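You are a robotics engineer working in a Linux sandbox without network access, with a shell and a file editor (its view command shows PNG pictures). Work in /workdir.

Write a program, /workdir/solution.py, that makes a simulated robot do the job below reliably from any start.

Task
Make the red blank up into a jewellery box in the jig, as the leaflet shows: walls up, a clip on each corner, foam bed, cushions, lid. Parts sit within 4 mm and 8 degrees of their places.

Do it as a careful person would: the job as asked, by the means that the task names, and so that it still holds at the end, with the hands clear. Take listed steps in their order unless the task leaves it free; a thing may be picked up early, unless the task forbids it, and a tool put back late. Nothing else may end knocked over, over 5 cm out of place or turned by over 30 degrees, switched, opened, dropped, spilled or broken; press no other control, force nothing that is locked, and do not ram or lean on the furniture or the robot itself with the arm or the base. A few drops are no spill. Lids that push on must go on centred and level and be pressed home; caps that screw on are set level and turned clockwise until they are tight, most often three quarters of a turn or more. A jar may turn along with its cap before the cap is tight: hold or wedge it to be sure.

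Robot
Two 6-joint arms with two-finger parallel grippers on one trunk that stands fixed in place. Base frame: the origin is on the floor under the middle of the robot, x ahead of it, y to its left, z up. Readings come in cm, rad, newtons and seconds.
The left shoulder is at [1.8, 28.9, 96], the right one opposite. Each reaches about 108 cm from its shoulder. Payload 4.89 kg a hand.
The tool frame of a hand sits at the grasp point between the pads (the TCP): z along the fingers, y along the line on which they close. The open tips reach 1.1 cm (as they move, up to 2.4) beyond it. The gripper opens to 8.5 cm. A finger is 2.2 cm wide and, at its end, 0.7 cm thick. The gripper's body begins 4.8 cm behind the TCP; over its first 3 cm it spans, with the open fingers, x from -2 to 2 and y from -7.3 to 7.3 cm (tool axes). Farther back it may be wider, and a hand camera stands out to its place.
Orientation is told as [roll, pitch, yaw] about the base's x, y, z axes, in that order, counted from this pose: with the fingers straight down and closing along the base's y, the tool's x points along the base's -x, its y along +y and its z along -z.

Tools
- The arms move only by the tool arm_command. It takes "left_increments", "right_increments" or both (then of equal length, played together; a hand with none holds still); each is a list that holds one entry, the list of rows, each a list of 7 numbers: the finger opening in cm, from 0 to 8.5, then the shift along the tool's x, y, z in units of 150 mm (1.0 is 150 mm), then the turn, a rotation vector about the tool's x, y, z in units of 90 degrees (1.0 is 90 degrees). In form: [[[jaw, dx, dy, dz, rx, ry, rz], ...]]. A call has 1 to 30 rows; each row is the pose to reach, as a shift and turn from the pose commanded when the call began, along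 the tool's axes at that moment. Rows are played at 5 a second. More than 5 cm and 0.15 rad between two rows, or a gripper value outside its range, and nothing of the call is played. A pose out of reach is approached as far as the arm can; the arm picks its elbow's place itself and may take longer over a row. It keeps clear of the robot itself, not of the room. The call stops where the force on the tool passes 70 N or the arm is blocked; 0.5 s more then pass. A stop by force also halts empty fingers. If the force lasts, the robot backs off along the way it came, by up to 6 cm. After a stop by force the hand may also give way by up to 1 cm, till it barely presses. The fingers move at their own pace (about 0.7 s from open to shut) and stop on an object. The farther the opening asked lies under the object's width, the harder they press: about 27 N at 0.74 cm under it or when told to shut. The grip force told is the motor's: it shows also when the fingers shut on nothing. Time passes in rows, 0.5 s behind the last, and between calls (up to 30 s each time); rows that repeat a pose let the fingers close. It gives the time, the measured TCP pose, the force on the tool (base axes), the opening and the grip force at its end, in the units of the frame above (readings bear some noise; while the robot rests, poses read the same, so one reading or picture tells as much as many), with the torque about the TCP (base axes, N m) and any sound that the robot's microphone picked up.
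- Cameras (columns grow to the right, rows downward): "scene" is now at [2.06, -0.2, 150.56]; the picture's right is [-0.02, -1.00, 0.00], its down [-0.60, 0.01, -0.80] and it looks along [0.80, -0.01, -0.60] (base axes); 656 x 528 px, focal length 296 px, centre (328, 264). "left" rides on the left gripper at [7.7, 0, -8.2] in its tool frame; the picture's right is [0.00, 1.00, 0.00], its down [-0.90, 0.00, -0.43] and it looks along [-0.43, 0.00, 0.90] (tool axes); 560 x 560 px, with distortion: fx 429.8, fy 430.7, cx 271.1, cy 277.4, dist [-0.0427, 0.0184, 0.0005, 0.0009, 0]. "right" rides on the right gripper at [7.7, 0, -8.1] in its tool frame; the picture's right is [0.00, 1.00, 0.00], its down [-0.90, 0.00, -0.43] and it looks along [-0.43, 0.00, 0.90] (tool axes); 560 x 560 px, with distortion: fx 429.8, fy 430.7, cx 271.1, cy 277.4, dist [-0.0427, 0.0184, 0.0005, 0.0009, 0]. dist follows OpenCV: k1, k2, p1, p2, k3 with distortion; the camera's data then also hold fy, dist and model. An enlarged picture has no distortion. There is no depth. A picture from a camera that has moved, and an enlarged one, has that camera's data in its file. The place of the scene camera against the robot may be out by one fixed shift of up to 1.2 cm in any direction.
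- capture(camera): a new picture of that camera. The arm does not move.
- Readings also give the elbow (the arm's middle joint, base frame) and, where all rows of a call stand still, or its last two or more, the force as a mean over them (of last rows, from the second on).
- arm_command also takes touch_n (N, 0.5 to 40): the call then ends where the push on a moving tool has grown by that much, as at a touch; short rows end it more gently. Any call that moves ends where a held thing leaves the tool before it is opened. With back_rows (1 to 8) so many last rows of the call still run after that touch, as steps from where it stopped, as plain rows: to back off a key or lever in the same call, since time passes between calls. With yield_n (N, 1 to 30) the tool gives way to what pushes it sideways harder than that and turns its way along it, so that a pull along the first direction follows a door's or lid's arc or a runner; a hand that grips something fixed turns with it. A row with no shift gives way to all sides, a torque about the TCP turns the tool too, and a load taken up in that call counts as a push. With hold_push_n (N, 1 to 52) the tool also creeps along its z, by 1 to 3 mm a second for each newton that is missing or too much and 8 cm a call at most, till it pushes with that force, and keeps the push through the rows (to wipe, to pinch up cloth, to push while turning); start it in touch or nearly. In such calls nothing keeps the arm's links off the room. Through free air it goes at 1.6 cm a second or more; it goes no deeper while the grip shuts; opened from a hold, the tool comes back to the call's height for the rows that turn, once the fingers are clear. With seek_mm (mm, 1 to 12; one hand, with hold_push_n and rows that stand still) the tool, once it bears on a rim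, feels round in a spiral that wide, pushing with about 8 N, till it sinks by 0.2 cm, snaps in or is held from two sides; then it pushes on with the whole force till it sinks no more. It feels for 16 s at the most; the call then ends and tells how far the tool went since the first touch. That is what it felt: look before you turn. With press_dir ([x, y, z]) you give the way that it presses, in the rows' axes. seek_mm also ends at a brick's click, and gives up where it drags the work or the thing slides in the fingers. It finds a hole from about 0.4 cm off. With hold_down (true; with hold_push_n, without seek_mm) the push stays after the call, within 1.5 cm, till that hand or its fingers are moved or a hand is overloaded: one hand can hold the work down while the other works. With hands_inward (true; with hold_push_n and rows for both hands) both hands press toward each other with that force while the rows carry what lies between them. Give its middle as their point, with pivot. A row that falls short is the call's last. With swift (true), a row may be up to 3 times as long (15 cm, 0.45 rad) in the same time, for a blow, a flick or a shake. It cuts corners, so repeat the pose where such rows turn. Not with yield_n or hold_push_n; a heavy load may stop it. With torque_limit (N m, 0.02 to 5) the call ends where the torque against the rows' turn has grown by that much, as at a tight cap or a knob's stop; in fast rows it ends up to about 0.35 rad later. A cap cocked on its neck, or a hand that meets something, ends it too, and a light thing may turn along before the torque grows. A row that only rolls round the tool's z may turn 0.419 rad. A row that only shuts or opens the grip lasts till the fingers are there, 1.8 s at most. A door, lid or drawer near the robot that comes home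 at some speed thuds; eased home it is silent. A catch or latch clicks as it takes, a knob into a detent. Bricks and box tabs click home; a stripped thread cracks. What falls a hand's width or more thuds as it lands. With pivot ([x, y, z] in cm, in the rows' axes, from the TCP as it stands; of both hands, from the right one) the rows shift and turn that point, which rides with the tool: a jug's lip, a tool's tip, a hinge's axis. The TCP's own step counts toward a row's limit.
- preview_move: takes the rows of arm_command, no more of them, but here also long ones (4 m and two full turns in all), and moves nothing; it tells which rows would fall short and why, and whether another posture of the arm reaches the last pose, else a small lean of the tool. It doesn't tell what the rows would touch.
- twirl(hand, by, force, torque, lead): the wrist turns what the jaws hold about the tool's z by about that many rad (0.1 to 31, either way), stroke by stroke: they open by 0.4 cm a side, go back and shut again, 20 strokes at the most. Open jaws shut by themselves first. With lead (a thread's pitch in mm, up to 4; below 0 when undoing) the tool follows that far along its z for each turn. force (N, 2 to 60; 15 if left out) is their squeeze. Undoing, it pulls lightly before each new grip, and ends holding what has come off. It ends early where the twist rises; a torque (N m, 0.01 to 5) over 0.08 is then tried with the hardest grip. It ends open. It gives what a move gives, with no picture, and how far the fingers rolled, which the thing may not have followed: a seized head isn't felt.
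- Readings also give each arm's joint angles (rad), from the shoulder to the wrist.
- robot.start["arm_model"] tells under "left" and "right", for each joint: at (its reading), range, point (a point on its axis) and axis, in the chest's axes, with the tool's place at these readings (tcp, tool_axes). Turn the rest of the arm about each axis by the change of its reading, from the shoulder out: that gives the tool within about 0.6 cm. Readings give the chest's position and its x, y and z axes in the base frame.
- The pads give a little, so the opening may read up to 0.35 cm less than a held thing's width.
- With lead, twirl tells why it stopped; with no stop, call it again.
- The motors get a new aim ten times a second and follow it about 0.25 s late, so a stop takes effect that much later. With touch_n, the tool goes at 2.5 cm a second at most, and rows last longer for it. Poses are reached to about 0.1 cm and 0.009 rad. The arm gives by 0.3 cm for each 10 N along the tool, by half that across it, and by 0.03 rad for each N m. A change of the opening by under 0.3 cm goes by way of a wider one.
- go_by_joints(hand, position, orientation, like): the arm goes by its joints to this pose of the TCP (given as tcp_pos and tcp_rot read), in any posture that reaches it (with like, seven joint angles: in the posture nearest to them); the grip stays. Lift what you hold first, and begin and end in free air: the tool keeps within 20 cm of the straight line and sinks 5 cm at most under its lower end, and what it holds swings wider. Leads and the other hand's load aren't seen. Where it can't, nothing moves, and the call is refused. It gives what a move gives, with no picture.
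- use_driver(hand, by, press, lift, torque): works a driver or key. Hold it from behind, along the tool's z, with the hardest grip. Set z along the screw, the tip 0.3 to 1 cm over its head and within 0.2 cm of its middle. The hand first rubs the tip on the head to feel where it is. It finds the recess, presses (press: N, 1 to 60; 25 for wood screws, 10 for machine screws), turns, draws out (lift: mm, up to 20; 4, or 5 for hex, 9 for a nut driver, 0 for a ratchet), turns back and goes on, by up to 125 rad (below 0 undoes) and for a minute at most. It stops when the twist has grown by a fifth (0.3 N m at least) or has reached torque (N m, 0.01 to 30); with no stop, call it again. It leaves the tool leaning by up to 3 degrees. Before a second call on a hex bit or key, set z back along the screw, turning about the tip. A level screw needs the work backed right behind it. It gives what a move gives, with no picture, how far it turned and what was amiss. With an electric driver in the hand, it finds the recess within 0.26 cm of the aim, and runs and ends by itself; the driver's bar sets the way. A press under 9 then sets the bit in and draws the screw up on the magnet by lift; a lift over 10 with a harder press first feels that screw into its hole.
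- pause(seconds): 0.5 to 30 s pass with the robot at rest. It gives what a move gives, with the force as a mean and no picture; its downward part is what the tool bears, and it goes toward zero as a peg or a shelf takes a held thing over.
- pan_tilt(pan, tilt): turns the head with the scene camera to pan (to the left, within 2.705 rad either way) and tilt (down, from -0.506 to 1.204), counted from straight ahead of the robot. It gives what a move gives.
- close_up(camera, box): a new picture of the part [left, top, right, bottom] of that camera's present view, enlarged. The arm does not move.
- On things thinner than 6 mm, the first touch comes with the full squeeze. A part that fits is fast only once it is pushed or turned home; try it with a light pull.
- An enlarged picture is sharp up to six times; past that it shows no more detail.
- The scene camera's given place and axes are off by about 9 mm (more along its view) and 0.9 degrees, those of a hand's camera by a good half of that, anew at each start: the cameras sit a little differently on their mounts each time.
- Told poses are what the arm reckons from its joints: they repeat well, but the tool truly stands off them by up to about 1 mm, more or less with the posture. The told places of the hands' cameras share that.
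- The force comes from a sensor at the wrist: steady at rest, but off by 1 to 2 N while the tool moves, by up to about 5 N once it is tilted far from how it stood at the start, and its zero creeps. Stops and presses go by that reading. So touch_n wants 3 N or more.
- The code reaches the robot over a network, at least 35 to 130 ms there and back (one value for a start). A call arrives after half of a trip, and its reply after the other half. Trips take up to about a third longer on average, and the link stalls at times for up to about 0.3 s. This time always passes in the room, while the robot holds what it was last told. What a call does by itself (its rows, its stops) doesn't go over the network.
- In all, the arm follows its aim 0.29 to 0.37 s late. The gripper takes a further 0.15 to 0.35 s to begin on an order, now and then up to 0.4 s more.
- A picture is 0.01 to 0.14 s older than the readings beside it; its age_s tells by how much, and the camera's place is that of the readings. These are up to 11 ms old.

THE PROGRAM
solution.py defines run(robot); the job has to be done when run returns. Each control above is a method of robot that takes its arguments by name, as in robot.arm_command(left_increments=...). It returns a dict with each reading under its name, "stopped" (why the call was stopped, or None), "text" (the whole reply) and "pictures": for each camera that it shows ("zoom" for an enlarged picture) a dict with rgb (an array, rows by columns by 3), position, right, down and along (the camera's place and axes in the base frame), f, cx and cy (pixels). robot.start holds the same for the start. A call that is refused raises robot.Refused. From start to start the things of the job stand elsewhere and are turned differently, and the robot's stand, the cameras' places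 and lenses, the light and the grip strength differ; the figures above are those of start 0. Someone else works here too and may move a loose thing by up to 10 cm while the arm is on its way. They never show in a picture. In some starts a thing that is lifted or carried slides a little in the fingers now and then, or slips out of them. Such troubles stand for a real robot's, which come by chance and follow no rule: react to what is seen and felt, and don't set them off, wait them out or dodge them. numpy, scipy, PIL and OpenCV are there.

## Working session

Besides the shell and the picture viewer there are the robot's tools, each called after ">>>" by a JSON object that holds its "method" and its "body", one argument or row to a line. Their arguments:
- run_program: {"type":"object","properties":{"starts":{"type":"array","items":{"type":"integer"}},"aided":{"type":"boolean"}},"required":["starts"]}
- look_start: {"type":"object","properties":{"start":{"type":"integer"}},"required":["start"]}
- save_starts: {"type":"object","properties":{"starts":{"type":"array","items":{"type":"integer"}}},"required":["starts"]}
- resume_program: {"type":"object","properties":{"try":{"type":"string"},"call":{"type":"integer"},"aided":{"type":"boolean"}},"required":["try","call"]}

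Start 0 reads:
time_s: 0.0
left_tcp_pos: [54.75, 12.11, 101.85]
left_tcp_rot: [0.0, -0.001, 0.0]
left_force: [0.0, 0.0, 0.0]
left_wrist_torque: [0.0, 0.0, 0.0]
left_finger_gap: 8.53
left_finger_force: 0.0
left_joint angles: [0.314, 0.192, 0.0, 1.681, 1.874, 1.571, 0.312]
left_elbow: [13.5, 38.8, 137.7]
right_tcp_pos: [53.13, -31.09, 104.0]
right_tcp_rot: [0.0, 0.0, 0.0]
right_force: [0.0, 0.0, 0.0]
right_wrist_torque: [0.0, 0.0, 0.0]
right_finger_gap: 8.53
right_finger_force: 0.1
right_joint angles: [-0.052, -0.031, 0.0, 1.868, 1.836, 1.571, -0.054]
right_elbow: [4.7, -41.21, 138.5]
chest position: [0.01, -0.0, 96.0]
chest axes: [[1.0, 0.0, 0.0], [0.0, 1.0, 0.0], [0.0, 0.0, 1.0]]
head pan, tilt: [-0.019, 0.649]
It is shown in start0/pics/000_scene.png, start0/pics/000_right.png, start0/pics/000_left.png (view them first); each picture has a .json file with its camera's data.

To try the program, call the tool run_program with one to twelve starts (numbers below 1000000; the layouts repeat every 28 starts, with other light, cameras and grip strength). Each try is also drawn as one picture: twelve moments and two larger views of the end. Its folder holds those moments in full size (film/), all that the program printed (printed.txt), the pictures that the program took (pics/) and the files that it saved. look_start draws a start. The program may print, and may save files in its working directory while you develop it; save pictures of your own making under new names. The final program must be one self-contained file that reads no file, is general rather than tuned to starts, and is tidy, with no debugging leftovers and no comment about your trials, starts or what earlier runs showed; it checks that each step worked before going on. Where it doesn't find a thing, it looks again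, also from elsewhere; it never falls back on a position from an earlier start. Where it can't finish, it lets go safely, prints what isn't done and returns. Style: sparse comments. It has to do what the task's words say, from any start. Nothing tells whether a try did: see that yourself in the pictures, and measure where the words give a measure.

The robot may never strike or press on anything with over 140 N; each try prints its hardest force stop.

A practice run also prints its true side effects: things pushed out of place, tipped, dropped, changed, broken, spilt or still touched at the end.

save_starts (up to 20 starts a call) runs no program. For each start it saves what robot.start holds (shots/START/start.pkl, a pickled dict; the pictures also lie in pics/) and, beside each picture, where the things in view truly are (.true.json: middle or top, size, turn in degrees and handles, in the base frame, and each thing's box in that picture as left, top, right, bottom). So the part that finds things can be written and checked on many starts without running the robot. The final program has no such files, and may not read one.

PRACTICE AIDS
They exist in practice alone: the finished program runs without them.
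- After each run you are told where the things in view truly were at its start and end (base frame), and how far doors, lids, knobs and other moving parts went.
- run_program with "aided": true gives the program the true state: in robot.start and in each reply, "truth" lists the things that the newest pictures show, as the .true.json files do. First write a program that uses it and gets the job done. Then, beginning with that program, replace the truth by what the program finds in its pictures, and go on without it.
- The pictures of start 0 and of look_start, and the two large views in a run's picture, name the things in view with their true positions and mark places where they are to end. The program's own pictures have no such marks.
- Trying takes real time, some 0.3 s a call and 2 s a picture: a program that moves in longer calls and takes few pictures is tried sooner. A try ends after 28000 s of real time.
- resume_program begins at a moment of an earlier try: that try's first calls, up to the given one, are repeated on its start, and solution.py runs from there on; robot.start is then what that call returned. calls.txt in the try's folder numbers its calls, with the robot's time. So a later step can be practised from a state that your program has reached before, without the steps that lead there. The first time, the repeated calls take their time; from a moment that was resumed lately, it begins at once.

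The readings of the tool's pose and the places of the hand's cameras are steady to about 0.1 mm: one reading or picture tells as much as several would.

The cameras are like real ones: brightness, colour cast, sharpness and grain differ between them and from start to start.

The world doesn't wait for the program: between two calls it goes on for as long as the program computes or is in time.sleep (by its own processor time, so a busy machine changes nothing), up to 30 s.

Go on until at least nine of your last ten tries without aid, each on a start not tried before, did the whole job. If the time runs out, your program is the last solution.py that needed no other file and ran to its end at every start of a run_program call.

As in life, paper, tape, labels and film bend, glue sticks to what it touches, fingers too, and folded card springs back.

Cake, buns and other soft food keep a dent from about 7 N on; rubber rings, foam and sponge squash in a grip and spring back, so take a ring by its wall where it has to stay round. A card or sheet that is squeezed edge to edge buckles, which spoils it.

```bash
cd /workdir; ls -laR . | head -60; cat start0/pics/*.json
```

```text
.:
total 16
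drwxr-xr-x  4 agent agent 4096 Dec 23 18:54 .
drwxr-xr-x 22 root  root  4096 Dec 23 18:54 ..
drwxr-xr-x  2 agent agent 4096 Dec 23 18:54 pics
drwxr-xr-x  3 agent agent 4096 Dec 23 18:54 start0

./pics:
total 8
drwxr-xr-x 2 agent agent 4096 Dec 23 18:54 .
drwxr-xr-x 4 agent agent 4096 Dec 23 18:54 ..

./start0:
total 12
drwxr-xr-x 3 agent agent 4096 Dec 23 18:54 .
drwxr-xr-x 4 agent agent 4096 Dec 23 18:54 ..
drwxr-xr-x 2 agent agent 4096 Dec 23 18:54 pics

./start0/pics:
total 1264
drwxr-xr-x 2 agent agent   4096 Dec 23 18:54 .
drwxr-xr-x 3 agent agent   4096 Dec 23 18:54 ..
-rw-r--r-- 1 agent agent    273 Jan  1  1970 000_left.json
-rw-r--r-- 1 agent agent 391261 Jan  1  1970 000_left.png
-rw-r--r-- 1 agent agent    271 Jan  1  1970 000_right.json
-rw-r--r-- 1 agent agent 371320 Jan  1  1970 000_right.png
-rw-r--r-- 1 agent agent    193 Jan  1  1970 000_scene.json
-rw-r--r-- 1 agent agent 505939 Jan  1  1970 000_scene.png
{"position": [47.03, 12.18, 109.94], "right": [-0.0005, 1.0, -0.0006], "down": [0.9023, 0.0008, 0.4311], "along": [0.4311, -0.0003, -0.9023], "f": 429.8, "cx": 271.1, "cy": 277.4, "fy": 430.7, "dist": [-0.0427, 0.0184, 0.0005, 0.0009, 0], "model": "radial", "age_s": 0.113}{"position": [45.5, -30.97, 112.16], "right": [-0.0014, 1.0, 0.0003], "down": [0.9027, 0.0011, 0.4305], "along": [0.4305, 0.0009, -0.9027], "f": 429.8, "cx": 271.1, "cy": 277.4, "fy": 430.7, "dist": [-0.0427, 0.0184, 0.0005, 0.0009, 0], "model": "radial", "age_s": 0.131}{"position": [2.06, -0.2, 150.56], "right": [-0.0185, -0.9998, 0.0], "down": [-0.6041, 0.0112, -0.7969], "along": [0.7967, -0.0148, -0.6042], "f": 296.2, "cx": 328.0, "cy": 264.0, "age_s": 0.1}
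```

View /workdir/start0/pics/000_scene.png

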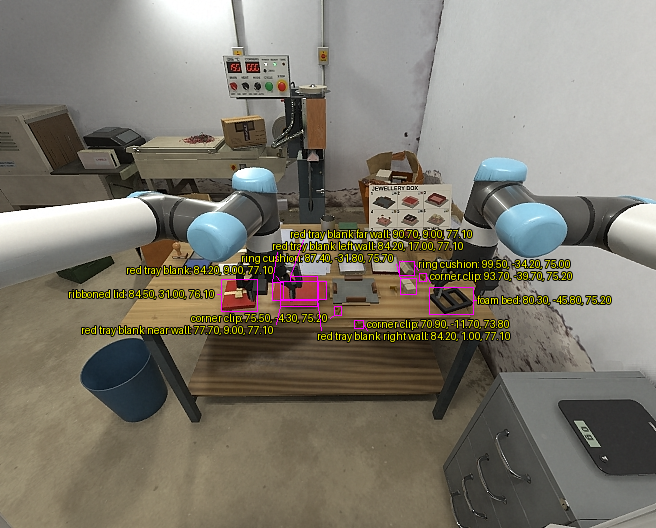

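View /workdir/start0/pics/000_left.png

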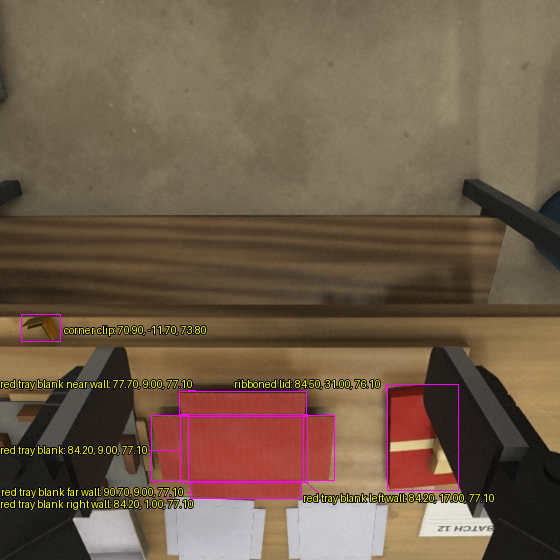

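View /workdir/start0/pics/000_right.png

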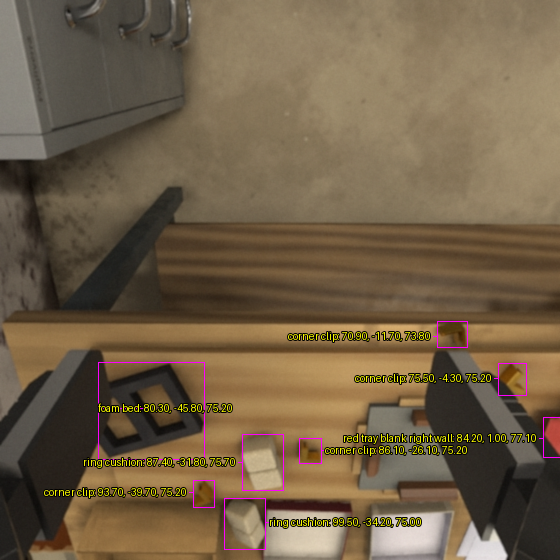

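>>> {"method": "save_starts", "body": {
  "starts": [0,1,2,3,4,5,6,7,8,9,10,11,12,13,14,15,16,17,18,19]
}}

```text
shots/0: start.pkl, pics/000_scene.true.json, pics/000_right.true.json, pics/000_left.true.json
shots/1: start.pkl, pics/000_scene.true.json, pics/000_right.true.json, pics/000_left.true.json
shots/2: start.pkl, pics/000_scene.true.json, pics/000_right.true.json, pics/000_left.true.json
shots/3: start.pkl, pics/000_scene.true.json, pics/000_right.true.json, pics/000_left.true.json
shots/4: start.pkl, pics/000_scene.true.json, pics/000_right.true.json, pics/000_left.true.json
shots/5: start.pkl, pics/000_scene.true.json, pics/000_right.true.json, pics/000_left.true.json
shots/6: start.pkl, pics/000_scene.true.json, pics/000_right.true.json, pics/000_left.true.json
shots/7: start.pkl, pics/000_scene.true.json, pics/000_right.true.json, pics/000_left.true.json
shots/8: start.pkl, pics/000_scene.true.json, pics/000_right.true.json, pics/000_left.true.json
shots/9: start.pkl, pics/000_scene.true.json, pics/000_right.true.json, pics/000_left.true.json
shots/10: start.pkl, pics/000_scene.true.json, pics/000_right.true.json, pics/000_left.true.json
shots/11: start.pkl, pics/000_scene.true.json, pics/000_right.true.json, pics/000_left.true.json
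shots/12: start.pkl, pics/000_scene.true.json, pics/000_right.true.json, pics/000_left.true.json
shots/13: start.pkl, pics/000_scene.true.json, pics/000_right.true.json, pics/000_left.true.json
shots/14: start.pkl, pics/000_scene.true.json, pics/000_right.true.json, pics/000_left.true.json
shots/15: start.pkl, pics/000_scene.true.json, pics/000_right.true.json, pics/000_left.true.json
shots/16: start.pkl, pics/000_scene.true.json, pics/000_right.true.json, pics/000_left.true.json
shots/17: start.pkl, pics/000_scene.true.json, pics/000_right.true.json, pics/000_left.true.json
shots/18: start.pkl, pics/000_scene.true.json, pics/000_right.true.json, pics/000_left.true.json
shots/19: start.pkl, pics/000_scene.true.json, pics/000_right.true.json, pics/000_left.true.json
```

>>> {"method": "save_starts", "body": {
  "starts": [20,21,22,23,24,25,26,27]
}}

```text
shots/20: start.pkl, pics/000_scene.true.json, pics/000_right.true.json, pics/000_left.true.json
shots/21: start.pkl, pics/000_scene.true.json, pics/000_right.true.json, pics/000_left.true.json
shots/22: start.pkl, pics/000_scene.true.json, pics/000_right.true.json, pics/000_left.true.json
shots/23: start.pkl, pics/000_scene.true.json, pics/000_right.true.json, pics/000_left.true.json
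shots/24: start.pkl, pics/000_scene.true.json, pics/000_right.true.json, pics/000_left.true.json
shots/25: start.pkl, pics/000_scene.true.json, pics/000_right.true.json, pics/000_left.true.json
shots/26: start.pkl, pics/000_scene.true.json, pics/000_right.true.json, pics/000_left.true.json
shots/27: start.pkl, pics/000_scene.true.json, pics/000_right.true.json, pics/000_left.true.json
```

>>> {"method": "look_start", "body": {
  "start": 1
}}

```text
time_s: 0.0
left_tcp_pos: [54.84, 11.69, 103.2]
left_tcp_rot: [-0.002, 0.0, 0.0]
left_force: [0.0, 0.0, 0.0]
left_wrist_torque: [0.0, 0.0, 0.0]
left_finger_gap: 8.51
left_finger_force: 0.1
left_joint angles: [0.319, 0.19, 0.0, 1.648, 1.84, 1.569, 0.319]
left_elbow: [13.39, 38.81, 137.71]
right_tcp_pos: [59.73, -50.94, 107.0]
right_tcp_rot: [0.005, 0.0, 0.0]
right_force: [0.0, 0.0, 0.0]
right_wrist_torque: [0.0, 0.0, 0.0]
right_finger_gap: 8.51
right_finger_force: 0.1
right_joint angles: [-0.415, 0.101, 0.0, 1.651, 1.751, 1.566, -0.414]
right_elbow: [10.2, -43.1, 138.3]
chest position: [-0.02, -0.0, 95.98]
chest axes: [[1.0, -0.0002, 0.0], [0.0002, 1.0, 0.0], [0.0, 0.0, 1.0]]
head pan, tilt: [-0.066, 0.738]
pictures: runs/003_start1/pics/000_scene.png, runs/003_start1/pics/000_right.png, runs/003_start1/pics/000_left.png
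```

```bash
cd /workdir; cat shots/0/pics/000_scene.true.json; echo; cat shots/0/pics/000_right.true.json; echo; python3 -c "
import pickle
s=pickle.load(open('shots/0/start.pkl','rb'))
for k,v in s.items():
    if k=='pictures':
        for c,p in v.items(): print(c,{a:(b if a!='rgb' else b.shape) for a,b in p.items()})
    else: print(repr(k),v)
"; nproc; free -g; python3 -V; pip list 2>/dev/null
```

```text
{"time_s": 0.0, "things": [{"name": "red tray blank", "centre": [84.2, 9.0, 77.1], "size": [13.0, 10.0, 0.2], "yaw": -90.0, "tilt": 0, "foot_top_z": [77.0, 77.2], "box": [280, 281, 318, 300]}, {"name": "corner clip", "centre": [70.9, -11.7, 73.8], "size": [2.4, 2.4, 1.6], "yaw": -165.0, "tilt": 180, "foot_top_z": [73.0, 74.6], "box": [354, 320, 363, 328]}, {"name": "corner clip", "centre": [93.7, -39.7, 75.2], "size": [2.4, 2.4, 1.6], "yaw": 28.0, "tilt": 0, "foot_top_z": [74.4, 76.0], "box": [419, 273, 426, 281]}, {"name": "corner clip", "centre": [75.5, -4.3, 75.2], "size": [2.4, 2.4, 1.6], "yaw": -116.0, "tilt": 0, "foot_top_z": [74.4, 76.0], "box": [334, 306, 341, 315]}, {"name": "corner clip", "centre": [86.1, -26.1, 75.2], "size": [2.4, 2.4, 1.6], "yaw": -93.0, "tilt": 0, "foot_top_z": [74.4, 76.0]}, {"name": "foam bed", "centre": [80.3, -45.8, 75.2], "size": [12.1, 9.1, 1.6], "yaw": 110.0, "tilt": 0, "foot_top_z": [74.4, 76.0], "box": [429, 287, 473, 314]}, {"name": "ring cushion", "centre": [99.5, -34.2, 75.0], "size": [3.6, 6.3, 2.7], "yaw": 103.0, "tilt": 33, "foot_top_z": [72.9, 77.1], "box": [399, 261, 414, 275]}, {"name": "ring cushion", "centre": [87.4, -31.8, 75.7], "size": [3.6, 6.3, 2.7], "yaw": 104.0, "tilt": 0, "foot_top_z": [74.4, 77.1], "box": [400, 278, 416, 294]}, {"name": "ribboned lid", "centre": [84.5, 31.0, 76.1], "size": [14.5, 11.5, 3.5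], "yaw": -173.0, "tilt": 0, "foot_top_z": [74.4, 77.9], "box": [221, 279, 257, 311]}, {"name": "red tray blank near wall", "centre": [77.7, 9.0, 77.1], "handles": [[77.0, 11.1, 77.1]], "moves": "turns", "axis": [0.0, 1.0, 0.0], "pivot": [79.2, 9.0, 77.1], "now": -0.0, "shut_open": [90.0, 0.0], "box": [280, 299, 317, 306]}, {"name": "red tray blank left wall", "centre": [84.2, 17.0, 77.1], "handles": [[82.6, 17.7, 77.1]], "moves": "turns", "axis": [1.0, 0.0, 0.0], "pivot": [84.2, 15.5, 77.1], "now": -0.0, "shut_open": [90.0, 0.0], "box": [272, 282, 283, 300]}, {"name": "red tray blank right wall", "centre": [84.2, 1.0, 77.1], "handles": [[84.2, 0.3, 77.1]], "moves": "turns", "axis": [-1.0, 0.0, 0.0], "pivot": [84.2, 2.5, 77.1], "now": -0.0, "shut_open": [90.0, 0.0], "box": [317, 281, 326, 299]}, {"name": "red tray blank far wall", "centre": [90.7, 9.0, 77.1], "handles": [[91.4, 9.0, 77.1]], "moves": "turns", "axis": [0.0, -1.0, 0.0], "pivot": [89.2, 9.0, 77.1], "now": -0.0, "shut_open": [90.0, 0.0], "box": [290, 276, 317, 281]}]}
{"time_s": 0.0, "things": [{"name": "red tray blank", "centre": [84.2, 9.0, 77.1], "size": [13.0, 10.0, 0.2], "yaw": -90.0, "tilt": 0, "foot_top_z": [77.0, 77.2]}, {"name": "corner clip", "centre": [70.9, -11.7, 73.8], "size": [2.4, 2.4, 1.6], "yaw": -165.0, "tilt": 180, "foot_top_z": [73.0, 74.6], "box": [437, 321, 467, 347]}, {"name": "corner clip", "centre": [93.7, -39.7, 75.2], "size": [2.4, 2.4, 1.6], "yaw": 28.0, "tilt": 0, "foot_top_z": [74.4, 76.0], "box": [193, 480, 214, 507]}, {"name": "corner clip", "centre": [75.5, -4.3, 75.2], "size": [2.4, 2.4, 1.6], "yaw": -116.0, "tilt": 0, "foot_top_z": [74.4, 76.0], "box": [498, 363, 526, 395]}, {"name": "corner clip", "centre": [86.1, -26.1, 75.2], "size": [2.4, 2.4, 1.6], "yaw": -93.0, "tilt":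 0, "foot_top_z": [74.4, 76.0], "box": [299, 438, 321, 463]}, {"name": "foam bed", "centre": [80.3, -45.8, 75.2], "size": [12.1, 9.1, 1.6], "yaw": 110.0, "tilt": 0, "foot_top_z": [74.4, 76.0], "box": [98, 362, 204, 459]}, {"name": "ring cushion", "centre": [99.5, -34.2, 75.0], "size": [3.6, 6.3, 2.7], "yaw": 103.0, "tilt": 33, "foot_top_z": [72.9, 77.1], "box": [224, 498, 265, 549]}, {"name": "ring cushion", "centre": [87.4, -31.8, 75.7], "size": [3.6, 6.3, 2.7], "yaw": 104.0, "tilt": 0, "foot_top_z": [74.4, 77.1], "box": [242, 434, 283, 490]}, {"name": "ribboned lid", "centre": [84.5, 31.0, 76.1], "size": [14.5, 11.5, 3.5], "yaw": -173.0, "tilt": 0, "foot_top_z": [74.4, 77.9]}, {"name": "red tray blank near wall", "centre": [77.7, 9.0, 77.1], "handles": [[77.0, 11.1, 77.1]], "moves": "turns", "axis": [0.0, 1.0, 0.0], "pivot": [79.2, 9.0, 77.1], "now": -0.0, "shut_open": [90.0, 0.0]}, {"name": "red tray blank left wall", "centre": [84.2, 17.0, 77.1], "handles": [[82.6, 17.7, 77.1]], "moves": "turns", "axis": [1.0, 0.0, 0.0], "pivot": [84.2, 15.5, 77.1], "now": -0.0, "shut_open": [90.0, 0.0]}, {"name": "red tray blank right wall", "centre": [84.2, 1.0, 77.1], "handles": [[84.2, 0.3, 77.1]], "moves": "turns", "axis": [-1.0, 0.0, 0.0], "pivot": [84.2, 2.5, 77.1], "now": -0.0, "shut_open": [90.0, 0.0], "box": [543, 417, 564, 457]}, {"name": "red tray blank far wall", "centre": [90.7, 9.0, 77.1], "handles": [[91.4, 9.0, 77.1]], "moves": "turns", "axis": [0.0, -1.0, 0.0], "pivot": [89.2, 9.0, 77.1], "now": -0.0, "shut_open": [90.0, 0.0]}]}
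'stopped' None
'text' time_s: 0.0
left_tcp_pos: [54.75, 12.11, 101.85]
left_tcp_rot: [0.0, -0.001, 0.0]
left_force: [0.0, 0.0, 0.0]
left_wrist_torque: [0.0, 0.0, 0.0]
left_finger_gap: 8.53
left_finger_force: 0.0
left_joint angles: [0.314, 0.192, 0.0, 1.681, 1.874, 1.571, 0.312]
left_elbow: [13.5, 38.8, 137.7]
right_tcp_pos: [53.13, -31.09, 104.0]
right_tcp_rot: [0.0, 0.0, 0.0]
right_force: [0.0, 0.0, 0.0]
right_wrist_torque: [0.0, 0.0, 0.0]
right_finger_gap: 8.53
right_finger_force: 0.1
right_joint angles: [-0.052, -0.031, 0.0, 1.868, 1.836, 1.571, -0.054]
right_elbow: [4.7, -41.21, 138.5]
chest position: [0.01, -0.0, 96.0]
chest axes: [[1.0, 0.0, 0.0], [0.0, 1.0, 0.0], [0.0, 0.0, 1.0]]
head pan, tilt: [-0.019, 0.649]
'time_s' 0.0
'left_tcp_pos' [54.75, 12.11, 101.85]
'left_tcp_rot' [0.0, -0.001, 0.0]
'left_force' [0.0, 0.0, 0.0]
'left_wrist_torque' [0.0, 0.0, 0.0]
'left_finger_gap' 8.53
'left_finger_force' 0.0
'left_joint angles' [0.314, 0.192, 0.0, 1.681, 1.874, 1.571, 0.312]
'left_elbow' [13.5, 38.8, 137.7]
'right_tcp_pos' [53.13, -31.09, 104.0]
'right_tcp_rot' [0.0, 0.0, 0.0]
'right_force' [0.0, 0.0, 0.0]
'right_wrist_torque' [0.0, 0.0, 0.0]
'right_finger_gap' 8.53
'right_finger_force' 0.1
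'right_joint angles' [-0.052, -0.031, 0.0, 1.868, 1.836, 1.571, -0.054]
'right_elbow' [4.7, -41.21, 138.5]
'chest position' [0.01, -0.0, 96.0]
'chest axes' [[1.0, 0.0, 0.0], [0.0, 1.0, 0.0], [0.0, 0.0, 1.0]]
'head pan, tilt' [-0.019, 0.649]
scene {'position': array([  2.06,  -0.2 , 150.56]), 'right': array([-0.0185, -0.9998,  0.    ]), 'down': array([-0.6041,  0.0112, -0.7969]), 'along': array([ 0.7967, -0.0148, -0.6042]), 'f': 296.2, 'cx': 328.0, 'cy': 264.0, 'age_s': 0.1, 'rgb': (528, 656, 3)}
right {'position': array([ 45.5 , -30.97, 112.16]), 'right': array([-1.4e-03,  1.0e+00,  3.0e-04]), 'down': array([0.9027, 0.0011, 0.4305]), 'along': array([ 4.305e-01,  9.000e-04, -9.027e-01]), 'f': 429.8, 'cx': 271.1, 'cy': 277.4, 'fy': 430.7, 'dist': array([-0.0427,  0.0184,  0.0005,  0.0009,  0.    ]), 'model': 'radial', 'age_s': 0.131, 'rgb': (560, 560, 3)}
left {'position': array([ 47.03,  12.18, 109.94]), 'right': array([-5.e-04,  1.e+00, -6.e-04]), 'down': array([9.023e-01, 8.000e-04, 4.311e-01]), 'along': array([ 4.311e-01, -3.000e-04, -9.023e-01]), 'f': 429.8, 'cx': 271.1, 'cy': 277.4, 'fy': 430.7, 'dist': array([-0.0427,  0.0184,  0.0005,  0.0009,  0.    ]), 'model': 'radial', 'age_s': 0.113, 'rgb': (560, 560, 3)}
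'arm_model' {'left': {'at': [0.31329, 0.19251, 0.0, 1.68093, 1.87483, 1.57062, 0.31276], 'range': [[-2.96706, 2.96706], [-1.65806, 1.95477], [0.0, 0.0], [0.03491, 2.86234], [-1.15192, 4.76475], [-2.96706, 2.96706], [-3.05433, 3.05433]], 'point': [[6.0, 42.0, 0.0], [1.75, 28.87, 0.0], [1.75, 28.87, 0.0], [13.52, 38.83, 41.71], [49.12, 27.29, 30.03], [45.21, 15.21, 30.03], [54.73, 12.12, 20.04]], 'axis': [[0.0, 0.0, -1.0], [0.3082, 0.9513, 0.0], [0.0, 0.0, 0.0], [0.3082, 0.9513, 0.0], [-0.3082, -0.9513, 0.0], [0.9513, -0.3082, 0.0013], [-0.0012, 0.0007, 1.0]], 'slides': [False, False, False, False, False, False, False], 'tcp': [54.75, 12.11, 5.84], 'tool_axes': [[-1.0, 0.0005, -0.0012], [0.0005, 1.0, -0.0007], [0.0012, -0.0007, -1.0]]}, 'right': {'at': [-0.05306, -0.03194, 0.0, 1.86785, 1.83644, 1.57027, -0.05341], 'range': [[-2.96706, 2.96706], [-1.65806, 1.95477], [0.0, 0.0], [0.03491, 2.86234], [-1.15192, 4.76475], [-2.96706, 2.96706], [-3.05433, 3.05433]], 'point': [[6.0, -42.0, 0.0], [6.73, -28.22, 0.0], [6.73, -28.22, 0.0], [4.68, -41.23, 42.48], [42.46, -43.23, 32.21], [43.13, -30.55, 32.21], [53.12, -31.08, 22.21]], 'axis': [[0.0, 0.0, 1.0], [0.053, 0.9986, 0.0], [0.0, 0.0, 0.0], [0.053, 0.9986, 0.0], [-0.053, -0.9986, 0.0], [-0.9986, 0.053, -0.0005], [0.0005, 0.0004, -1.0]], 'slides': [False, False, False, False, False, False, False], 'tcp': [53.13, -31.07, 8.01], 'tool_axes': [[-1.0, -0.0004, -0.0005], [-0.0004, 1.0, 0.0004], [0.0005, 0.0004, -1.0]]}}
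2
               total        used        free      shared  buff/cache   available
Mem:               3           0           3           0           0           3
Swap:              0           0           0
Python 3.13.15
```

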